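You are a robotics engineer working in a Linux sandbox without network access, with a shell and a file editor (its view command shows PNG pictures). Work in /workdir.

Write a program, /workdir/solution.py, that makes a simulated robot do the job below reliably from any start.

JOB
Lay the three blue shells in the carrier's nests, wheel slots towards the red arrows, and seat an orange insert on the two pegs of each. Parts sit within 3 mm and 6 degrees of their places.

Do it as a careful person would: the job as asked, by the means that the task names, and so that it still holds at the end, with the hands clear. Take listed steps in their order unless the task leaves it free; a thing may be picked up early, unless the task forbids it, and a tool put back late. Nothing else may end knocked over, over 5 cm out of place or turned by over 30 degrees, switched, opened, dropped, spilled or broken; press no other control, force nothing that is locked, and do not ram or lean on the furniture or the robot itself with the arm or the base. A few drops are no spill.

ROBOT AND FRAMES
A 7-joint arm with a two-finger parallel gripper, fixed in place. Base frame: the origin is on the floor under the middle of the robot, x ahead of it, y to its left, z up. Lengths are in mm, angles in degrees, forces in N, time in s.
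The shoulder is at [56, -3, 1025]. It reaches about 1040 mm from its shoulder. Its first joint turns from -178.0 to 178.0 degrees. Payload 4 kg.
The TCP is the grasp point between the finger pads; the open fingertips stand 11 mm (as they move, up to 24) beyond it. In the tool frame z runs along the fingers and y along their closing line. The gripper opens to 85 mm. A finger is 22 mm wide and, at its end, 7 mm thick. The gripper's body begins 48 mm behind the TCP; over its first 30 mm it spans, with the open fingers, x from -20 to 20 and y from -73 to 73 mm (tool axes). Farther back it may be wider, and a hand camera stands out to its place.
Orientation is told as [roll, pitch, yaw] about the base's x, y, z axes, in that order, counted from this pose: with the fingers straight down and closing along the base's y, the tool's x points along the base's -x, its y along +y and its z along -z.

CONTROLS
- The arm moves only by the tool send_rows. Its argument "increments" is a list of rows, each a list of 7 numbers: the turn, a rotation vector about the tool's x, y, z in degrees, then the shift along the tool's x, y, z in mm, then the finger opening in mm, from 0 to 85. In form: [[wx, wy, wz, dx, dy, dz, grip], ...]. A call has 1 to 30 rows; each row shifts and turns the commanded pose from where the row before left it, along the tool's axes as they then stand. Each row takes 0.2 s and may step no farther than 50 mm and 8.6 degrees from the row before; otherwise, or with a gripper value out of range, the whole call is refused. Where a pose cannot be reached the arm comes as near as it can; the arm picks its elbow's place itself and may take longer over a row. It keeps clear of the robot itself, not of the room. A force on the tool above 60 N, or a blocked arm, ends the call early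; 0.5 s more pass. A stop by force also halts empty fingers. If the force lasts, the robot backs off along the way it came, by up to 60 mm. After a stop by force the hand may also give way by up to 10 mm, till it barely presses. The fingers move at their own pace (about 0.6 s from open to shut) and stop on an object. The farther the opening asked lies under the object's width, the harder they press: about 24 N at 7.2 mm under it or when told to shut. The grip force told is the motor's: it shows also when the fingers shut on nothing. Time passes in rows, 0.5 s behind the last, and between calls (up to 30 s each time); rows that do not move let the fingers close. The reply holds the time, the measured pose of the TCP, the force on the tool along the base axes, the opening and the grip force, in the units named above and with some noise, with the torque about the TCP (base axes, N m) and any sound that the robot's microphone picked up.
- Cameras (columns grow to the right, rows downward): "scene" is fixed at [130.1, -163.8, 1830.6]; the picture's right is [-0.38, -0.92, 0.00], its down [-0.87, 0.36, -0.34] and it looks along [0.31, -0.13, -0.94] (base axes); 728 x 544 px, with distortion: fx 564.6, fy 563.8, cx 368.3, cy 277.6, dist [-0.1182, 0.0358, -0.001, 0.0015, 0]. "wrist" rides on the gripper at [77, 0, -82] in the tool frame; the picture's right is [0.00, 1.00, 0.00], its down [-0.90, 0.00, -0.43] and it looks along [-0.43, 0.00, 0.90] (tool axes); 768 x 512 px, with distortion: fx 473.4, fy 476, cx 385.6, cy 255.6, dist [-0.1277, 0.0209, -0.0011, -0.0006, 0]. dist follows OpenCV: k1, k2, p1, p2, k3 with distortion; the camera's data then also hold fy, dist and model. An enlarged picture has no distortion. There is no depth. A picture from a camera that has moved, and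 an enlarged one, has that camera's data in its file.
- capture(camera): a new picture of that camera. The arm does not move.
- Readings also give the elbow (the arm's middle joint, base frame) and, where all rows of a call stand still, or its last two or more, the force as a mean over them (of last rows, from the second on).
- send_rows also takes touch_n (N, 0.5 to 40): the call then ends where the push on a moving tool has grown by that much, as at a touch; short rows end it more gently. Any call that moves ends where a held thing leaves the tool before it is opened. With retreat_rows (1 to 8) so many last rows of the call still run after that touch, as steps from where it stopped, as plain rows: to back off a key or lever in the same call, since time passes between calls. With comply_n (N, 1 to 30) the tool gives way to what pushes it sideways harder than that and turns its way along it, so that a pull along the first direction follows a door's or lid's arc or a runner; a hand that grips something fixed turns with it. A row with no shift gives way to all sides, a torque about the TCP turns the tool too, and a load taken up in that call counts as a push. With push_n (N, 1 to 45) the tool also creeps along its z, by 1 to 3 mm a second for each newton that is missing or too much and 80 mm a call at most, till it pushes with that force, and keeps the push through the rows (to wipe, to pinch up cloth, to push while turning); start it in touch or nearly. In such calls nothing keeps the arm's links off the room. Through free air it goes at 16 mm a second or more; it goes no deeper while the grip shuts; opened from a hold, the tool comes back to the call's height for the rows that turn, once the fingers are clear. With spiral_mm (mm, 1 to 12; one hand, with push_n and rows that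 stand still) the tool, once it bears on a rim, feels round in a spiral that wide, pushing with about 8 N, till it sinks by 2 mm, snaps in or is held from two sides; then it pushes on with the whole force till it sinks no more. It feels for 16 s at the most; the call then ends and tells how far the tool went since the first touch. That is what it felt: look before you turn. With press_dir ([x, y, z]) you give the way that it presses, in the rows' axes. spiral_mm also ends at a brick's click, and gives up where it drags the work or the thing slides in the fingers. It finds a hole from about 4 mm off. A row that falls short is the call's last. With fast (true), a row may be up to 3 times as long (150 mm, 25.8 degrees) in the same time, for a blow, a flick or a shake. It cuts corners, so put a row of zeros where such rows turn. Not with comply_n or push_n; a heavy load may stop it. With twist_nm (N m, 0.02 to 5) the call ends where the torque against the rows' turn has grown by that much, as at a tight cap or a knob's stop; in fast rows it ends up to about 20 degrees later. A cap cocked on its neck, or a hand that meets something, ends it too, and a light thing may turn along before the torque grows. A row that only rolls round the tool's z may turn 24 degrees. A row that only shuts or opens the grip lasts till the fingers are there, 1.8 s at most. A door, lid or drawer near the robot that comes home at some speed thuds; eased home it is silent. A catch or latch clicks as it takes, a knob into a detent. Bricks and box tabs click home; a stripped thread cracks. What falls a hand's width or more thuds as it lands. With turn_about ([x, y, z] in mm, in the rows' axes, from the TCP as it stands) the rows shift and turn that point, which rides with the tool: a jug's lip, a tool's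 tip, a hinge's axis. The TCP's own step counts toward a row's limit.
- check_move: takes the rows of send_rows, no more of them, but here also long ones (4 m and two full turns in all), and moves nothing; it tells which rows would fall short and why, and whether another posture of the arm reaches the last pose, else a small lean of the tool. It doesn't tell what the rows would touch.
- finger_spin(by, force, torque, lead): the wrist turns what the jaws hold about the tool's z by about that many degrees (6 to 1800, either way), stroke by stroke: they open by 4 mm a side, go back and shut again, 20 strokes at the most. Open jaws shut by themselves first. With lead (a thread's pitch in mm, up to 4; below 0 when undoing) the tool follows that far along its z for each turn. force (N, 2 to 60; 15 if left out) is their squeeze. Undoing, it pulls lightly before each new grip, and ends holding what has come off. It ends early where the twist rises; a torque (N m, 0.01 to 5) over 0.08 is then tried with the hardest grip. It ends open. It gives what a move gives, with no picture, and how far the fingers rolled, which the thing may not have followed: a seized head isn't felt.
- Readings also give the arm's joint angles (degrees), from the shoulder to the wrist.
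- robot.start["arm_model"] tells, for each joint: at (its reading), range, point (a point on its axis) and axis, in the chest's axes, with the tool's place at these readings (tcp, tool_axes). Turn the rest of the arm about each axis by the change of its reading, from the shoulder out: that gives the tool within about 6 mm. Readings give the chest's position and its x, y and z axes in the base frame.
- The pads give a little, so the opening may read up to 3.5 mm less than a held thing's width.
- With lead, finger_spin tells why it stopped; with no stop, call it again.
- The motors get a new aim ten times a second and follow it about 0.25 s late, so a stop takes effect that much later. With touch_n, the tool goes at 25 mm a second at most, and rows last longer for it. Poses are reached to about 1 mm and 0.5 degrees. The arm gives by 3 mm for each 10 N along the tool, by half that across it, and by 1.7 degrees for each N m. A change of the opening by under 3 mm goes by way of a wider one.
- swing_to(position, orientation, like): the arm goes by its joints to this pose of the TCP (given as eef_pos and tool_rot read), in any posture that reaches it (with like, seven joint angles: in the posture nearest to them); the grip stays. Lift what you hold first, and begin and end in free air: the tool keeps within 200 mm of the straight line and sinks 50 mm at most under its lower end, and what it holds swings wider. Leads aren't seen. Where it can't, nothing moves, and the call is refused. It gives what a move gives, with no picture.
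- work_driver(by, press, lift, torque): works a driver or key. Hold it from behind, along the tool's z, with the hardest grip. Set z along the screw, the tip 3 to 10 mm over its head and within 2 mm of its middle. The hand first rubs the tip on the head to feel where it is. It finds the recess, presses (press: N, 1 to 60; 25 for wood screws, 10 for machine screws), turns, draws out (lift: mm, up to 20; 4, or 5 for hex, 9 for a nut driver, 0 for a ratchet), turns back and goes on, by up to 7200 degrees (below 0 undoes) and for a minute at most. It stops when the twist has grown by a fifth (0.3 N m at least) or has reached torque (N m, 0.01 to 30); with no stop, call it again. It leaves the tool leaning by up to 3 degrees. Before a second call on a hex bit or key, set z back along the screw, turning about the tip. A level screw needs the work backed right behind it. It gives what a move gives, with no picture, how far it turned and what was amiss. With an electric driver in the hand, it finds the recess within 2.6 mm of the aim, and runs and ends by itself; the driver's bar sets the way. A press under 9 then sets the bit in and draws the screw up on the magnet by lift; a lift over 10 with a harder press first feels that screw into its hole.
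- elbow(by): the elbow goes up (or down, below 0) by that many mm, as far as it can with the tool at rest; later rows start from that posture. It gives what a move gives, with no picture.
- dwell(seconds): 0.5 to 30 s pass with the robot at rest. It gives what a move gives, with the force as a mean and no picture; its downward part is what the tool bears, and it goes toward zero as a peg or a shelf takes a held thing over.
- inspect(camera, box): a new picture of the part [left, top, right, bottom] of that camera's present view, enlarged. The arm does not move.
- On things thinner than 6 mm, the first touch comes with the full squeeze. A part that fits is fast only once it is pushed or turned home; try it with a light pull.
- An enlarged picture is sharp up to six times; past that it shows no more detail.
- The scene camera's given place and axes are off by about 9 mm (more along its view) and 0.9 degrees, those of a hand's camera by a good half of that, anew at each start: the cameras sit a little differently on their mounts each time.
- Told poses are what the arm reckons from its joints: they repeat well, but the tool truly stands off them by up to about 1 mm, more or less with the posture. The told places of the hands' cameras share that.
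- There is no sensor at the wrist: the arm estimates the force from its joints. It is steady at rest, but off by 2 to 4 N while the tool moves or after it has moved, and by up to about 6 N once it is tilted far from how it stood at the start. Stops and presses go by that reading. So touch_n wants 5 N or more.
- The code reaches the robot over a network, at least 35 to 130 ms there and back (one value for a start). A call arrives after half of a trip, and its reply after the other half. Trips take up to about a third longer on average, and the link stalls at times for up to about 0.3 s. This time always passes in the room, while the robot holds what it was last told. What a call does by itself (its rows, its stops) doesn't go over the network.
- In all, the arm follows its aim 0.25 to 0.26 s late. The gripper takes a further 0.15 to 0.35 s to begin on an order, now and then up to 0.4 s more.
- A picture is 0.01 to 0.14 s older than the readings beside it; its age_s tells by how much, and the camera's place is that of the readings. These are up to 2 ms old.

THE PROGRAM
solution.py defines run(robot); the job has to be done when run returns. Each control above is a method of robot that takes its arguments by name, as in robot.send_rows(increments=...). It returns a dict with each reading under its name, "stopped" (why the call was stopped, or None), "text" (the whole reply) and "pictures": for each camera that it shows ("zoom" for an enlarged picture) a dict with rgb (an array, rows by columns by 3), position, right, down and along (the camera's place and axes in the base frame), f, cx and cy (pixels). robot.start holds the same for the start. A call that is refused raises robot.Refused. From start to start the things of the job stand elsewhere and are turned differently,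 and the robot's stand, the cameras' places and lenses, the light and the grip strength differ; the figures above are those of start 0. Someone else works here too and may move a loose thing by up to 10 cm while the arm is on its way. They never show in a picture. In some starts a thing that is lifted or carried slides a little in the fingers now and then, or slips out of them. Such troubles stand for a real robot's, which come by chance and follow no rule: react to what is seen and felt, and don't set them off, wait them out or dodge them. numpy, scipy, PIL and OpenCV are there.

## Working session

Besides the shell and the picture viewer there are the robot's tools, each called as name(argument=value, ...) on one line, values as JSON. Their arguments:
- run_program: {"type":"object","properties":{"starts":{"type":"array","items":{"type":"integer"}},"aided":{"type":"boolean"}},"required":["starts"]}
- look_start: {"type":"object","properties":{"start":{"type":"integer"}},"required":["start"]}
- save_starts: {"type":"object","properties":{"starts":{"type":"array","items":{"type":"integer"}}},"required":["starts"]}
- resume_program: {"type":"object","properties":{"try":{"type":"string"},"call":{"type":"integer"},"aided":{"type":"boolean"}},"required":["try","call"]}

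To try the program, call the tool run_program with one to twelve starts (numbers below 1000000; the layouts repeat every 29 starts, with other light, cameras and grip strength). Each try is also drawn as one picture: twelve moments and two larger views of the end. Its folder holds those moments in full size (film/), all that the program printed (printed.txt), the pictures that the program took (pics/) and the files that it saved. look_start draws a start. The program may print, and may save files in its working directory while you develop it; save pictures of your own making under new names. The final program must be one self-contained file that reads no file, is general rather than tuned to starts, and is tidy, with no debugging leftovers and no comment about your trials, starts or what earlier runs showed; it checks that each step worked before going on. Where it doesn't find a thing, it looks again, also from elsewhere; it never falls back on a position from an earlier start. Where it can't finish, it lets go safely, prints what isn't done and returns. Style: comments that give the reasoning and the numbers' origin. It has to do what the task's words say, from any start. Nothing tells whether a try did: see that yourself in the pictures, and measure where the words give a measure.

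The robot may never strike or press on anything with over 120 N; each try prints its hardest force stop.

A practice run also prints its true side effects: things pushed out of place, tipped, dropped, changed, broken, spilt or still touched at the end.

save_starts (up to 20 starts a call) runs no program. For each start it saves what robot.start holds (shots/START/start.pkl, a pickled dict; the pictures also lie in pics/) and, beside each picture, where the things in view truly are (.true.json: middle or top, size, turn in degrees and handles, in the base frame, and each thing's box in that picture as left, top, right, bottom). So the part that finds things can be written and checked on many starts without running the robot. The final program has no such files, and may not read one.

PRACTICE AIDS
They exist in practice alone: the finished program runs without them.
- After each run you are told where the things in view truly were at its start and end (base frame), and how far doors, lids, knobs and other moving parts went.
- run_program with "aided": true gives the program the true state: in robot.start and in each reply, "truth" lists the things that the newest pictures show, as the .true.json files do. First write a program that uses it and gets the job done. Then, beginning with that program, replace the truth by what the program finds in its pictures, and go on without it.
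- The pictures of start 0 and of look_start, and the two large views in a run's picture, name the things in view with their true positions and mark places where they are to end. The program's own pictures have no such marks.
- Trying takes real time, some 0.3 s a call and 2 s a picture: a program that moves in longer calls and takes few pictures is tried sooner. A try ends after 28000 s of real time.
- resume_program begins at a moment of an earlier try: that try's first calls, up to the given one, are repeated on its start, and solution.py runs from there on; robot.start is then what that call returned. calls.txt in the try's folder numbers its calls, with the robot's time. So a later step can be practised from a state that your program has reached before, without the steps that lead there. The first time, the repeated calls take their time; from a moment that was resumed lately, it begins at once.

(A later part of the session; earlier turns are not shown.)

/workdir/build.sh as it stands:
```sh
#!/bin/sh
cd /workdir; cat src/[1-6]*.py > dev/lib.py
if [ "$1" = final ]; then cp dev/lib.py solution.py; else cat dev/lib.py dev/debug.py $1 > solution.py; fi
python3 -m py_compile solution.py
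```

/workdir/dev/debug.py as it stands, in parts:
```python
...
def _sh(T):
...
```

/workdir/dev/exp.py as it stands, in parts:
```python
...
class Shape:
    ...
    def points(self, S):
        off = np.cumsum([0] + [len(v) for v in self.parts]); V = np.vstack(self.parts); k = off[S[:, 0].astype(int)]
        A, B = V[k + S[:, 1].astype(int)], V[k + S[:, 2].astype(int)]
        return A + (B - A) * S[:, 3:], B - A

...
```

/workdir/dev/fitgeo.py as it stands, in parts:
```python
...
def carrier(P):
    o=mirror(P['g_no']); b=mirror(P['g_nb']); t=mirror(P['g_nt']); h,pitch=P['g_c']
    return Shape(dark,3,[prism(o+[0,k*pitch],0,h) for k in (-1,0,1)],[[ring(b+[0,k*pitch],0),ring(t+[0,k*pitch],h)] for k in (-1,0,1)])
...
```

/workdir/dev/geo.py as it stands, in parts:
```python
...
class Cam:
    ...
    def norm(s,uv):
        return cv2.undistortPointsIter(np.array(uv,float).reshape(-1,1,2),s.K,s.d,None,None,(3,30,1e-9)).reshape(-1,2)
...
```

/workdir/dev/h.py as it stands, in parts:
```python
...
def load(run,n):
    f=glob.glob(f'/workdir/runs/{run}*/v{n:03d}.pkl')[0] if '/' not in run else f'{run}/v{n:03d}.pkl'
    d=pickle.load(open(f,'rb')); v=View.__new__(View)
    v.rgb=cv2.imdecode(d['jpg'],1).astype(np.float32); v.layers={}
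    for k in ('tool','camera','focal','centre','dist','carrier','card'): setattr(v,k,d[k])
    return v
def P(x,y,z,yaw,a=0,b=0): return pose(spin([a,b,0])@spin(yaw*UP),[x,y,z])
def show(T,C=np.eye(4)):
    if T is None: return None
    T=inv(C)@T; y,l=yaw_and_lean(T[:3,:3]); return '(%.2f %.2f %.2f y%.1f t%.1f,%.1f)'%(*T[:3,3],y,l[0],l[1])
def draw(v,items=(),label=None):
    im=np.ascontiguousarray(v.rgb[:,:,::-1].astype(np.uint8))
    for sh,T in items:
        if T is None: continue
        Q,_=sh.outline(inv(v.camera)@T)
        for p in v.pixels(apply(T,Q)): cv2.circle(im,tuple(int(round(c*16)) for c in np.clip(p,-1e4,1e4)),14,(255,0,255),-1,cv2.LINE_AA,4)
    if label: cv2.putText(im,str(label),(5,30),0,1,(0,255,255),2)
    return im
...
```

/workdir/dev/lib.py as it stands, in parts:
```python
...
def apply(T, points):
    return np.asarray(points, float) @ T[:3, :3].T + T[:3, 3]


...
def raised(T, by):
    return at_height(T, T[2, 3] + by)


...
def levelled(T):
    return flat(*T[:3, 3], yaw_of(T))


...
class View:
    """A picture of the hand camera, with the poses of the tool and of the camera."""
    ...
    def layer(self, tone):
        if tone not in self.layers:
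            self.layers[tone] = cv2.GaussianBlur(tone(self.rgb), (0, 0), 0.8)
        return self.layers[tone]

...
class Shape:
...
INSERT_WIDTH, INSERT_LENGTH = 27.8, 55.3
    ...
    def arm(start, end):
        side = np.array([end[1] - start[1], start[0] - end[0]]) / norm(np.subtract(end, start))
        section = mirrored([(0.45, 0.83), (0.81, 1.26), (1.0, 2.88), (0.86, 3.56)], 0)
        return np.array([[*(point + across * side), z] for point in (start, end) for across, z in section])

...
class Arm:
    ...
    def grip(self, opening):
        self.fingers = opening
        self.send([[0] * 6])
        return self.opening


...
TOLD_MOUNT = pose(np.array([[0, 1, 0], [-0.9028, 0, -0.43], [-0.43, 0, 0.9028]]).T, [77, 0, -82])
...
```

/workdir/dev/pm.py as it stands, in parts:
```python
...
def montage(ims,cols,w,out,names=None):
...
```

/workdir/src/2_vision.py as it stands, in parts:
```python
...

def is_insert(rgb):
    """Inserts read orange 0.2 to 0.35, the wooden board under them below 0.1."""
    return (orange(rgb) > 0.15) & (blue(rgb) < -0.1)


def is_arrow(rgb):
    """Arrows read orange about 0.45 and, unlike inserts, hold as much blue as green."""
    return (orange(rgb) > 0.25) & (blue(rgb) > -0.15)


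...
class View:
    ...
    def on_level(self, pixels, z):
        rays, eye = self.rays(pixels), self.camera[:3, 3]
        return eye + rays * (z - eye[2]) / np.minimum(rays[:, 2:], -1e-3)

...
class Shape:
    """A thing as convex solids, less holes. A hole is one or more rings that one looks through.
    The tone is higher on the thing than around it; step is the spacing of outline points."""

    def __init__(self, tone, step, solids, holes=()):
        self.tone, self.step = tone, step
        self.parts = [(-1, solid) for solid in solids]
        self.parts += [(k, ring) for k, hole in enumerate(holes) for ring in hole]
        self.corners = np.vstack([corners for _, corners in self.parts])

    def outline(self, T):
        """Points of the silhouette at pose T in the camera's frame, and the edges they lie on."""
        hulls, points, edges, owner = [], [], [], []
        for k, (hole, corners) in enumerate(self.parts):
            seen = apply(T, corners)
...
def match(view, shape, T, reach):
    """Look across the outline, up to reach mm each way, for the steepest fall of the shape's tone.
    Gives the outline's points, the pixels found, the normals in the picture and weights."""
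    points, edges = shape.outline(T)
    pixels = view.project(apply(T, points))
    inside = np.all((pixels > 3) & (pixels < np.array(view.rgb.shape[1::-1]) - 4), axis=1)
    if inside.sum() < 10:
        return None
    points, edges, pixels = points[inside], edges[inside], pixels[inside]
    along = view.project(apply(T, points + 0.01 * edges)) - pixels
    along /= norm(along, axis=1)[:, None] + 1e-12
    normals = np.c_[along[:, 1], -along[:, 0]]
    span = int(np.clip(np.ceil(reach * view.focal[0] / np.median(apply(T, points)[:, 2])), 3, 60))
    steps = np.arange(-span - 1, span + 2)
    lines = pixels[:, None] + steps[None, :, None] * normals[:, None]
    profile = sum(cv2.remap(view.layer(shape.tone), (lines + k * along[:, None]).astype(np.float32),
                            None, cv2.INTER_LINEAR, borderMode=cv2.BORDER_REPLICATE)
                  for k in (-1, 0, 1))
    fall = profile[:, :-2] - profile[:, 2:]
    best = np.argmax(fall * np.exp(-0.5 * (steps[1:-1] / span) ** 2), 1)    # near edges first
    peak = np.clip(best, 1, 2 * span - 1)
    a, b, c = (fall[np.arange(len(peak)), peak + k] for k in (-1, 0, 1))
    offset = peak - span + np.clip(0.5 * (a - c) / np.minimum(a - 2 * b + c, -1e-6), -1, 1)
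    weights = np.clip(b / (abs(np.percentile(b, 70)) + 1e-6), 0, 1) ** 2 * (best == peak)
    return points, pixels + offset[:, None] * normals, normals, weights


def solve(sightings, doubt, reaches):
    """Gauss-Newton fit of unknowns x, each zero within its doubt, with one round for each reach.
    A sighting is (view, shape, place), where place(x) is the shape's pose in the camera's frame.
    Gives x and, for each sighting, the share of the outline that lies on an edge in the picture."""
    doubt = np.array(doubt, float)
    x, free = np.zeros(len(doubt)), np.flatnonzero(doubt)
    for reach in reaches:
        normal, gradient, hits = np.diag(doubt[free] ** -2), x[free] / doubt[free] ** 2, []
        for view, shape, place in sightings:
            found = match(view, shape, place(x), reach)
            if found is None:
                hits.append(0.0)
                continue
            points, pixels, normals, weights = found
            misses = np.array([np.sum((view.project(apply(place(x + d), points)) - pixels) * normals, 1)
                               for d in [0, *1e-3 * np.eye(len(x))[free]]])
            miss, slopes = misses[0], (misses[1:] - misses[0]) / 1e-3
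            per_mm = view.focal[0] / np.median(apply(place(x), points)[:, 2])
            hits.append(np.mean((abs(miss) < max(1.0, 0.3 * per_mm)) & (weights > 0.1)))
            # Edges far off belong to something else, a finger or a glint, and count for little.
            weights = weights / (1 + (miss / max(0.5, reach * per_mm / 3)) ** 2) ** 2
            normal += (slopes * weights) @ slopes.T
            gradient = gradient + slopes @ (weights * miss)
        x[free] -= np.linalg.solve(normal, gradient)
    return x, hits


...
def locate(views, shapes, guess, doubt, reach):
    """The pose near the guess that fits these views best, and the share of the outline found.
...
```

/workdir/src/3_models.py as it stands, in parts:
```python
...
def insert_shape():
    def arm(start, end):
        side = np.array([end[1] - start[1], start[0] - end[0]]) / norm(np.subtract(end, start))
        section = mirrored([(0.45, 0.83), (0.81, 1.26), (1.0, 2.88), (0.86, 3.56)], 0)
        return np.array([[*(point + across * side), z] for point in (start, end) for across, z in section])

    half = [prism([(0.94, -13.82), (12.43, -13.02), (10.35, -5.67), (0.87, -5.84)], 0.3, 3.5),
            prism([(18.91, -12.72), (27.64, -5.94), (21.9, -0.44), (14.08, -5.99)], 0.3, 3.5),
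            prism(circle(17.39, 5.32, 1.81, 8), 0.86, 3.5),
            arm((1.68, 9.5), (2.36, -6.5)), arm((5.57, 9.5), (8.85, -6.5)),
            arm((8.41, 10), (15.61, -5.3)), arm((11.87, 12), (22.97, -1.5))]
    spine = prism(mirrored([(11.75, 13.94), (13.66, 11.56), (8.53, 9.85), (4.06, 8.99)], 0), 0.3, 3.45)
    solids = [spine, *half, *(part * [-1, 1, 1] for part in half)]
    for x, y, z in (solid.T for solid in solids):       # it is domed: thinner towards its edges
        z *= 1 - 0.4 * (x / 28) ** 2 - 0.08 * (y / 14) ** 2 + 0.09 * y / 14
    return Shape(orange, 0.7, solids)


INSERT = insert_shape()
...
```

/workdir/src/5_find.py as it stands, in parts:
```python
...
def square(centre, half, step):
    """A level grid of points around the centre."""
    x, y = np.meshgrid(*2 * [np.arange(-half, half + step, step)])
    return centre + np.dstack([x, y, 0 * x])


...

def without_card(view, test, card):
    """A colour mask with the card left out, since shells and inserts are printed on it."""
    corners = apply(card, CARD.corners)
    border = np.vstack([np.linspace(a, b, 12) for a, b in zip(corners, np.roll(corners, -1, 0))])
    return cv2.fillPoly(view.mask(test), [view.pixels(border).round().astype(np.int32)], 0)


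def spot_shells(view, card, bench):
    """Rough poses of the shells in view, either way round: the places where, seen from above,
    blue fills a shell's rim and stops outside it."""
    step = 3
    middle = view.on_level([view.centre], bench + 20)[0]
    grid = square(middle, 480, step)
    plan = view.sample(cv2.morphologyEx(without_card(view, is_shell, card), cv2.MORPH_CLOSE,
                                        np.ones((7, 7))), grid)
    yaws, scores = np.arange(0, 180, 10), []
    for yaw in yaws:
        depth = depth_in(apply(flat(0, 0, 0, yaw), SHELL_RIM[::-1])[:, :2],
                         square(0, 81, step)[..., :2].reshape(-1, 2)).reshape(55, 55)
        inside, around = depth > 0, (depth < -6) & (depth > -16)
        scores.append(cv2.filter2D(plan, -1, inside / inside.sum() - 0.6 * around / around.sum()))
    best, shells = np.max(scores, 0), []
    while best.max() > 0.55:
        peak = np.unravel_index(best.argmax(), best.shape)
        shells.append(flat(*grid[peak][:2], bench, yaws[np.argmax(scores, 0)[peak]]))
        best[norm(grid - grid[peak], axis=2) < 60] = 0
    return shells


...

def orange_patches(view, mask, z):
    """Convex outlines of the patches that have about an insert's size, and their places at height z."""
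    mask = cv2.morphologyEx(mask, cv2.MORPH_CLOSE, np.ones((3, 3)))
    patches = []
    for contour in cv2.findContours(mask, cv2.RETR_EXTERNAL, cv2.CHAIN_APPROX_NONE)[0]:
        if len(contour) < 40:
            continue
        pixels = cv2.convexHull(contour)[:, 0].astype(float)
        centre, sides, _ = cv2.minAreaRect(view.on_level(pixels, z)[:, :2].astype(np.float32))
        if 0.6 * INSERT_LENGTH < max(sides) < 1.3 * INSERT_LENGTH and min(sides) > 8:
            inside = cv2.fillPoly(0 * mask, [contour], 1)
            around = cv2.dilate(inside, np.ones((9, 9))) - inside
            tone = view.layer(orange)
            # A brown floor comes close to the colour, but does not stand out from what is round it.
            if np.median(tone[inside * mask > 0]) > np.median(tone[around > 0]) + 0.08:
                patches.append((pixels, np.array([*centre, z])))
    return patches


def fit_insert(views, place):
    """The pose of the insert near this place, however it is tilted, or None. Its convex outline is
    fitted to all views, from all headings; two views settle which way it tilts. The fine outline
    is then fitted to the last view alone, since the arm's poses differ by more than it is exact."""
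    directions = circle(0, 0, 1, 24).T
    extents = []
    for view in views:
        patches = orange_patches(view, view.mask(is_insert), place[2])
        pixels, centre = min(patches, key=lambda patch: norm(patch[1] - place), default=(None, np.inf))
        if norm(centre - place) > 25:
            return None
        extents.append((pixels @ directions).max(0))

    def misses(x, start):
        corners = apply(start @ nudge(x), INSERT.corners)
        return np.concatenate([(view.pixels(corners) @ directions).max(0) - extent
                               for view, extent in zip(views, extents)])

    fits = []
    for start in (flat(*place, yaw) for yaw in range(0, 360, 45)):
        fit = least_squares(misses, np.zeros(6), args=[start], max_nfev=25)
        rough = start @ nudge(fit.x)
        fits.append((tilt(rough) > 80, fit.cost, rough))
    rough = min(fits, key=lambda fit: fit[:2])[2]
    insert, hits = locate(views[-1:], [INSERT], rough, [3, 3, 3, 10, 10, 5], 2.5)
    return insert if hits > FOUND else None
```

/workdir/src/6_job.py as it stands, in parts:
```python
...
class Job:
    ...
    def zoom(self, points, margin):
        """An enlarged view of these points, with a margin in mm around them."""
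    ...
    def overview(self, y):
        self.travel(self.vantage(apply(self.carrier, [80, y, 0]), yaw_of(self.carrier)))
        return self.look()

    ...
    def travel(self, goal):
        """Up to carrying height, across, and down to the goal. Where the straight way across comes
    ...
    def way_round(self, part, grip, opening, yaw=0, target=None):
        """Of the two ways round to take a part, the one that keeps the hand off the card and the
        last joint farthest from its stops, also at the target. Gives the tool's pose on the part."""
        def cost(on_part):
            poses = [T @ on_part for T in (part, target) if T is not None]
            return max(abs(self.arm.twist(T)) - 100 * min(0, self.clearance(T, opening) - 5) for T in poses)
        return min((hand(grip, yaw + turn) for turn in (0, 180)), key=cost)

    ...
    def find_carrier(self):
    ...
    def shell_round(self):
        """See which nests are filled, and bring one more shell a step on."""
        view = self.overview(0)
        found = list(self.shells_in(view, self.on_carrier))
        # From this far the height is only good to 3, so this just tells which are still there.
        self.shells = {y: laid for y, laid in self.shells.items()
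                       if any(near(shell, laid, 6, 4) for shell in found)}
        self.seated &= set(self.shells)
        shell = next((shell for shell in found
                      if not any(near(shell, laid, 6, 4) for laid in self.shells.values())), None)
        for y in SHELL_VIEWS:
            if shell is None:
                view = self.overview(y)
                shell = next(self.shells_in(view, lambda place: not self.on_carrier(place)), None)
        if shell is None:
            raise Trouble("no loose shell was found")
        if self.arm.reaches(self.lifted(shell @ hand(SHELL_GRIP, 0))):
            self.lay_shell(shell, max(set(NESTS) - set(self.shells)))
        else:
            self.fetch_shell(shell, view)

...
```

View /tmp/a.png

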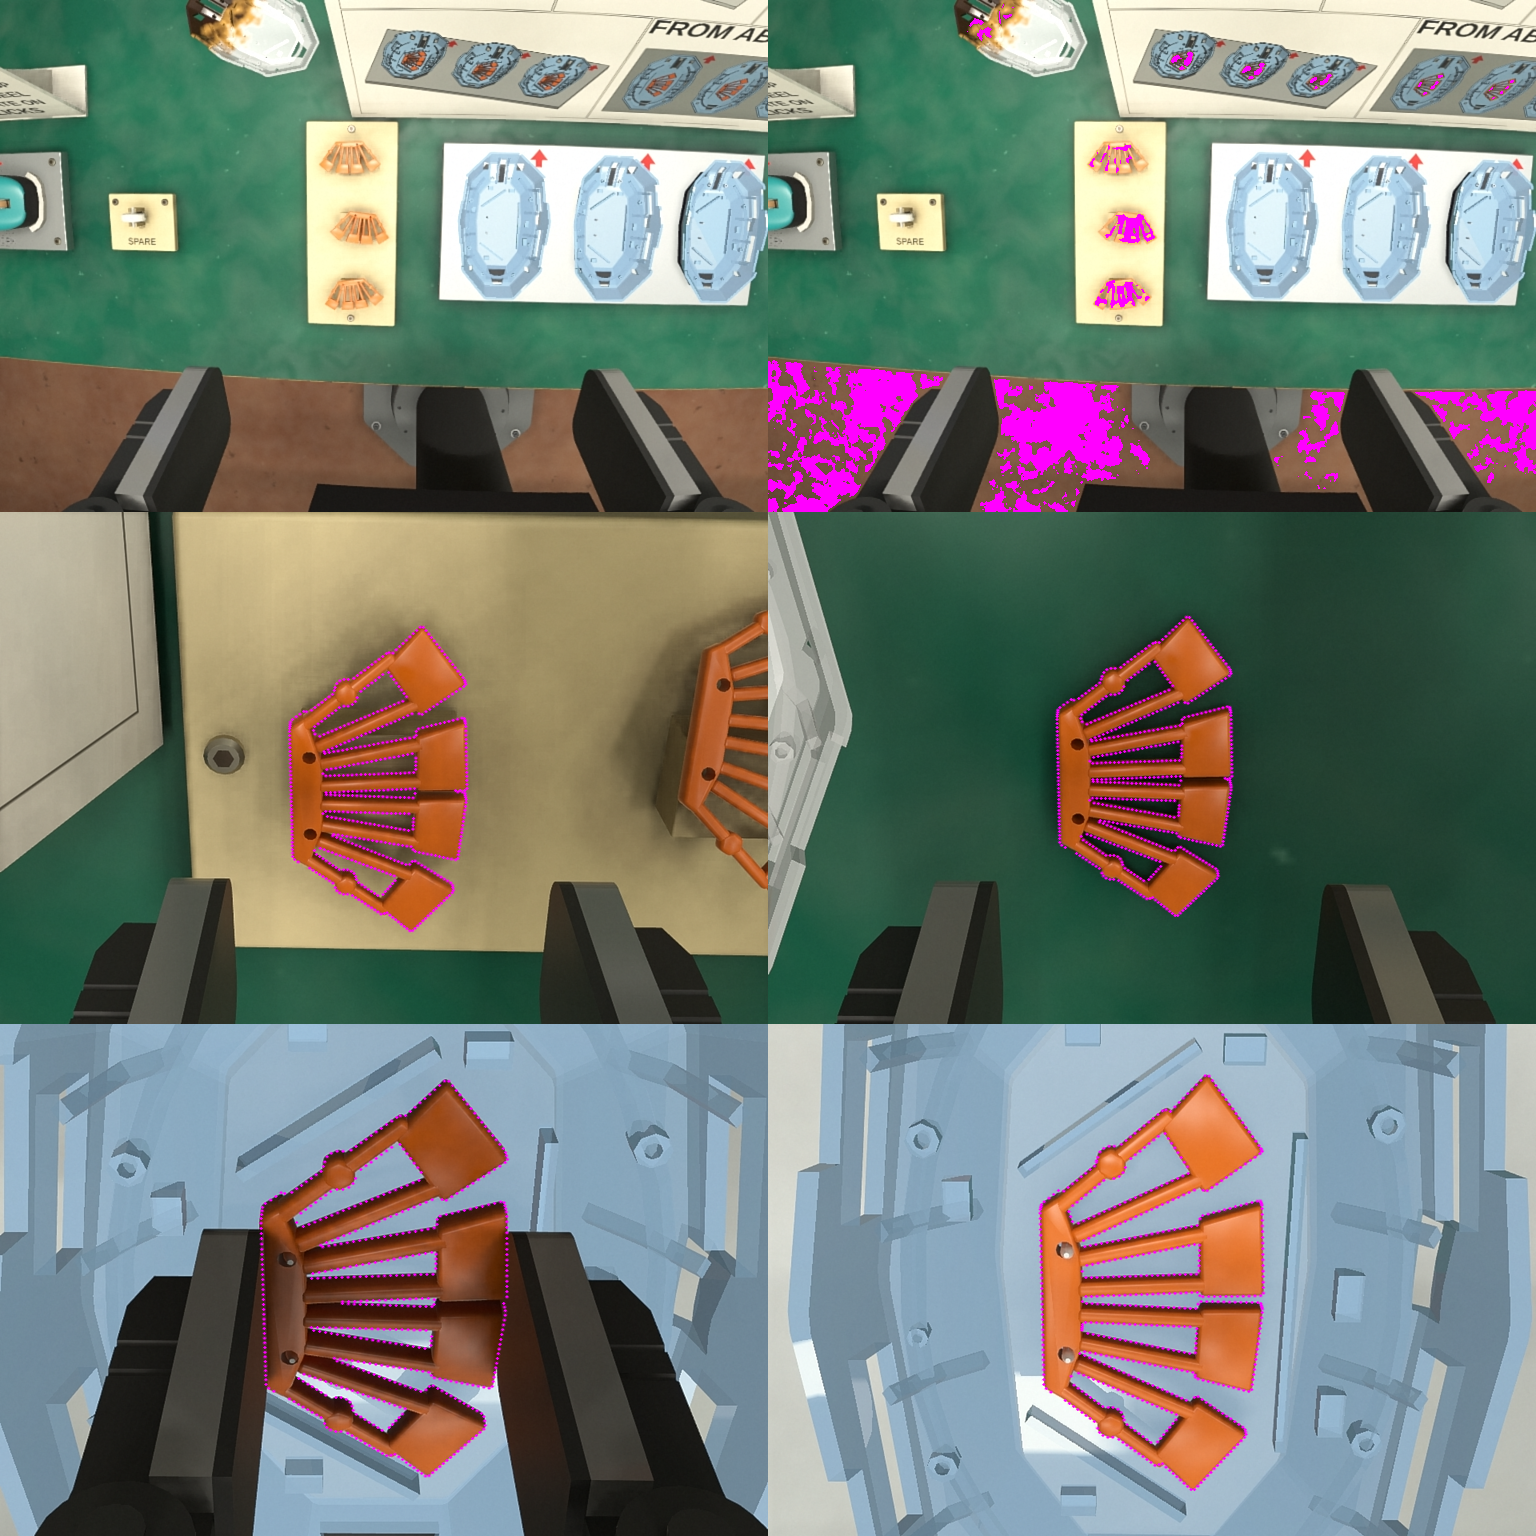

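```bash
cd /workdir; python3 - <<'E'
p='src/2_vision.py'; s=open(p).read()
s=s.replace('''    The tone is higher on the thing than around it; step is the spacing of outline points."""

    def __init__(self, tone, step, solids, holes=()):
        self.tone, self.step = tone, step
''','''    The tone is higher on the thing than around it, and there at least `least`. Step is the spacing
    of outline points, and spread is by how many pixels blur may seem to fatten or thin the thing."""

    def __init__(self, tone, step, solids, holes=(), least=-np.inf, spread=1e-3):
        self.tone, self.step, self.least, self.spread = tone, step, least, spread
''')
s=s.replace('''    weights = np.clip(b / (abs(np.percentile(b, 70)) + 1e-6), 0, 1) ** 2 * (best == peak)
''','''    weights = np.clip(b / (abs(np.percentile(b, 70)) + 1e-6), 0, 1) ** 2 * (best == peak)
    weights *= profile[np.arange(len(peak)), peak - 1] > shape.least
''')
s=s.replace('''                  for k in (-1, 0, 1))
    fall''','''                  for k in (-1, 0, 1)) / 3
    fall''')
s=s.replace('''            hits.append(np.mean((abs(miss) < max(1.0, 0.3 * per_mm)) & (weights > 0.1)))
            # Edges far off belong to something else, a finger or a glint, and count for little.
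            weights = weights / (1 + (miss / max(0.5, reach * per_mm / 3)) ** 2) ** 2
            normal += (slopes * weights) @ slopes.T
            gradient = gradient + slopes @ (weights * miss)
''','''            # What all edges miss by alike is the blur's doing, as far as the shape allows for that.
            miss -= weights @ miss / (weights.sum() + shape.spread ** -2)
            hits.append(np.mean((abs(miss) < max(1.0, 0.3 * per_mm)) & (weights > 0.1)))
            # Edges far off belong to something else, a finger or a glint, and count for little.
            weights = weights / (1 + (miss / max(0.5, reach * per_mm / 3)) ** 2) ** 2
            slopes -= (slopes @ weights)[:, None] / (weights.sum() + shape.spread ** -2)
            normal += (slopes * weights) @ slopes.T
            gradient = gradient + slopes @ (weights * miss)
''')
open(p,'w').write(s)
p='src/3_models.py'; s=open(p).read()
s=s.replace("    return Shape(orange, 0.7, solids)","    return Shape(orange, 0.7, solids, least=0.06, spread=1)")
open(p,'w').write(s)
E
./build.sh; cat > dev/t1.py <<'E'
from h import *
r='012_start0'
C=[(38,(-67.3,230.8,6.8,-81.6,0,0)),(39,(-66.5,231.9,7.5,-81.5,0,0)),(49,(56.5,233.5,8.5,-88.9,0,0)),(50,(57.4,235.8,7.7,-88.9,0,0)),(62,(86.1,326.4,-5,-89.9,0,0)),(63,(87.1,328.5,-8.4,-89.7,0,0)),(42,(-25.2,0.8,46.5,0.5,0,0)),(43,(0,.9,13,.4,0,0)),(44,(-0.1,0.4,4.1,0.3,0,.2)),(46,(-0.2,0.8,3.6,0.3,0,0)),(12,(0,100,2.6,0,0,0)),(20,(0,0.5,2.6,0,0,0)),(35,(0,-100,2.6,0,0,0))]
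for n,p in C:
    v=load(r,n); out=[]
    for sp in (1e-3,1):
        INSERT.spread=sp
        T,h=locate([v],[INSERT],v.carrier@P(*p),[5,5,5,8,8,5],3); out.append(show(T,v.carrier)+' %.2f'%h)
    print(n,*out)
E
cd dev; python3 t1.py
```

```text
38 (-67.25 230.72 6.87 y-81.6 t0.2,-0.3) 0.97 (-67.19 230.54 7.14 y-81.6 t0.2,-0.2) 0.97
39 (-66.54 231.93 7.56 y-81.5 t-0.4,-0.3) 0.99 (-66.52 231.84 7.73 y-81.5 t-0.5,-0.3) 0.99
49 (56.48 233.36 8.66 y-88.9 t-0.2,0.1) 0.97 (56.48 233.43 8.55 y-88.9 t-0.2,0.1) 0.97
50 (57.40 235.76 7.70 y-88.9 t-0.4,-0.2) 0.98 (57.41 235.63 7.93 y-88.9 t-0.5,-0.2) 0.98
62 (86.05 326.23 -3.27 y-89.9 t-2.0,-0.6) 0.82 (86.71 328.28 -9.36 y-89.7 t-0.1,0.3) 0.98
63 (87.09 328.46 -8.41 y-89.7 t-1.5,-0.3) 0.74 (87.03 329.43 -10.38 y-89.8 t-0.5,0.0) 0.92
42 (-25.23 0.82 46.45 y0.5 t-0.0,0.7) 0.89 (-25.29 0.82 46.37 y0.5 t-0.0,0.7) 0.89
43 (0.03 0.85 13.04 y0.4 t0.5,-0.0) 0.89 (0.31 0.86 13.39 y0.4 t0.4,-0.3) 0.89
44 (-0.05 0.43 4.13 y0.3 t-0.0,0.2) 0.90 (0.25 0.45 4.51 y0.4 t-0.1,-0.1) 0.90
46 (-0.23 0.80 3.59 y0.3 t0.0,0.0) 0.98 (-0.14 0.80 3.83 y0.3 t-0.1,-0.3) 0.99
12 (0.00 100.00 2.60 y0.0 t0.0,0.0) 0.00 (0.00 100.00 2.60 y0.0 t0.0,0.0) 0.00
20 (-0.00 0.50 2.60 y0.0 t0.0,0.0) 0.00 (-0.00 0.50 2.60 y0.0 t0.0,0.0) 0.00
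35 (-0.00 -100.00 2.60 y0.0 t0.0,0.0) 0.00 (-0.00 -100.00 2.60 y0.0 t0.0,0.0) 0.00
```

```bash
cd /workdir/dev; cat > t2.py <<'E'
from h import *
ims=[]
V=[load('012_start0',36)]+[View(*pickle.load(open(f'../runs/009_start{s}/v2.pkl','rb')),TOLD_MOUNT) for s in (3,4,10,13,15,21,22,25)]
for v in V:
    im=draw(v); o=v.layer(orange); b=v.layer(blue)
    im[(o>0.08)&(b<-0.08)]=(255,0,255); im[(o>0.11)&(b<-0.08)]=(255,0,0); im[(o>0.15)&(b<-0.08)]=(0,0,0)
    ims.append(im)
montage(ims,3,600,'/tmp/a.png')
E
python3 t2.py
```

```text
(no output)
```

View /tmp/a.png

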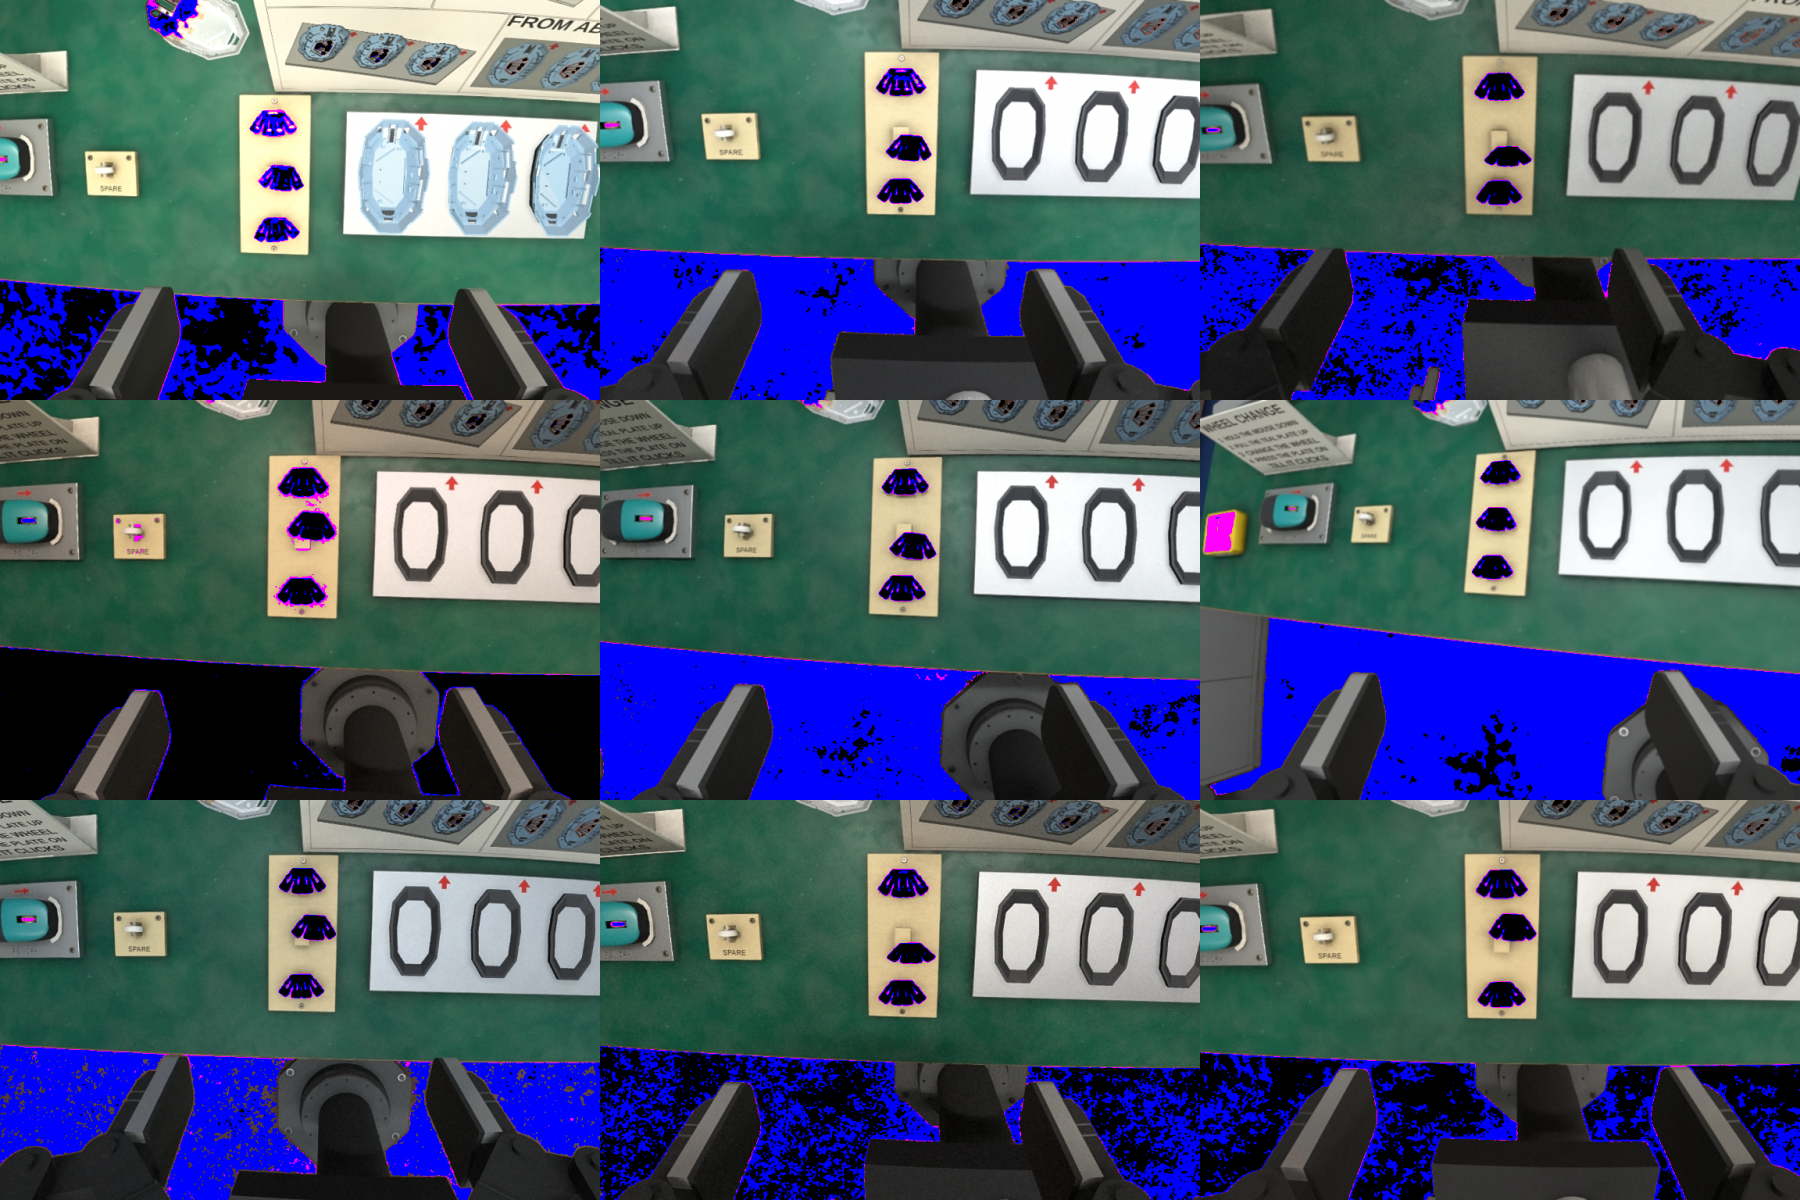

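```bash
cd /workdir; python3 - <<'E'
p='src/2_vision.py'; s=open(p).read()
a=s.index('def is_insert'); b=s.index('def is_arrow')
s=s[:a]+s[b:]
open(p,'w').write(s)
p='src/5_find.py'; s=open(p).read()
s=s.replace('''def without_card(view, test, card):''','''def without_card(view, mask, card):''').replace("cv2.fillPoly(view.mask(test), [view","cv2.fillPoly(mask, [view")
s=s.replace('''cv2.morphologyEx(without_card(view, is_shell, card), cv2.MORPH_CLOSE,
                                        np.ones((7, 7))), grid)''','''cv2.morphologyEx(without_card(view, view.mask(is_shell), card), cv2.MORPH_CLOSE,
                                        np.ones((7, 7))), grid)''')
a=s.index('def orange_patches'); b=s.index('def fit_insert')
s=s[:a]+'''def orange_mask(view, z):
    """Where an insert at about height z may be. Inserts read orange 0.12 (in glare) to 0.35, their
    wooden board up to 0.08. A brown floor reads 0.15 too, but does not stand out from what is round it."""
    size = int(1.5 * INSERT_WIDTH * view.focal[0] / (view.camera[2, 3] - z))
    around = cv2.morphologyEx(view.layer(orange), cv2.MORPH_OPEN, np.ones((size, size)))
    mask = (view.layer(orange) > np.maximum(around + 0.07, 0.1)) & (view.layer(blue) < -0.08)
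    return cv2.morphologyEx(mask.astype(np.uint8), cv2.MORPH_CLOSE, np.ones((3, 3)))


def insert_patches(view, mask, z):
    """Convex outlines of the patches that have about an insert's size, and their places at height z."""
    patches = []
    for contour in cv2.findContours(mask, cv2.RETR_EXTERNAL, cv2.CHAIN_APPROX_NONE)[0]:
        if len(contour) >= 40:
            pixels = cv2.convexHull(contour)[:, 0].astype(float)
            centre, sides, _ = cv2.minAreaRect(view.on_level(pixels, z)[:, :2].astype(np.float32))
            if 0.6 * INSERT_LENGTH < max(sides) < 1.3 * INSERT_LENGTH and min(sides) > 8:
                patches.append((pixels, np.array([*centre, z])))
    return patches


'''+s[b:]
s=s.replace("orange_patches(view, view.mask(is_insert), place[2])","insert_patches(view, orange_mask(view, place[2]), place[2])")
open(p,'w').write(s)
p='src/6_job.py'; s=open(p).read()
s=s.replace('''            view = self.overview(y)
            patches = orange_patches(view, without_card(view, is_insert, self.card), self.bench + 15)
''','''            view, z = self.overview(y), self.bench + 15
            patches = insert_patches(view, without_card(view, orange_mask(view, z), self.card), z)
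''')
open(p,'w').write(s)
E
cat > dev/survey.py <<'E'

def run(robot):
    j=Job(robot); j.find_carrier()
    view, z = j.overview(200), j.bench + 15
    P=[p for _,p in insert_patches(view, without_card(view, orange_mask(view, z), j.card), z)]
    place=min(P,key=lambda p:norm(p-apply(j.carrier,[-5,230,5])))
    first = j.zoom(square(place, 35, 70).reshape(-1, 3), 5)
    insert = fit_insert([first], place)
    on=j.way_round(levelled(insert),(0,0,24),38)
    j.arm.grip(38)
    j.travel(raised(levelled(insert)@on,40))
    insert = fit_insert([first, j.zoom(apply(insert, INSERT.corners), 15)], insert[:3, 3])
    print(len(P),_sh(insert),_sh(inv(j.carrier)[:3,:3]@j.card[:3,3]-inv(j.carrier)[:3,:3]@j.carrier[:3,3]))
E
./build.sh dev/survey.py
```

```text
(no output)
```

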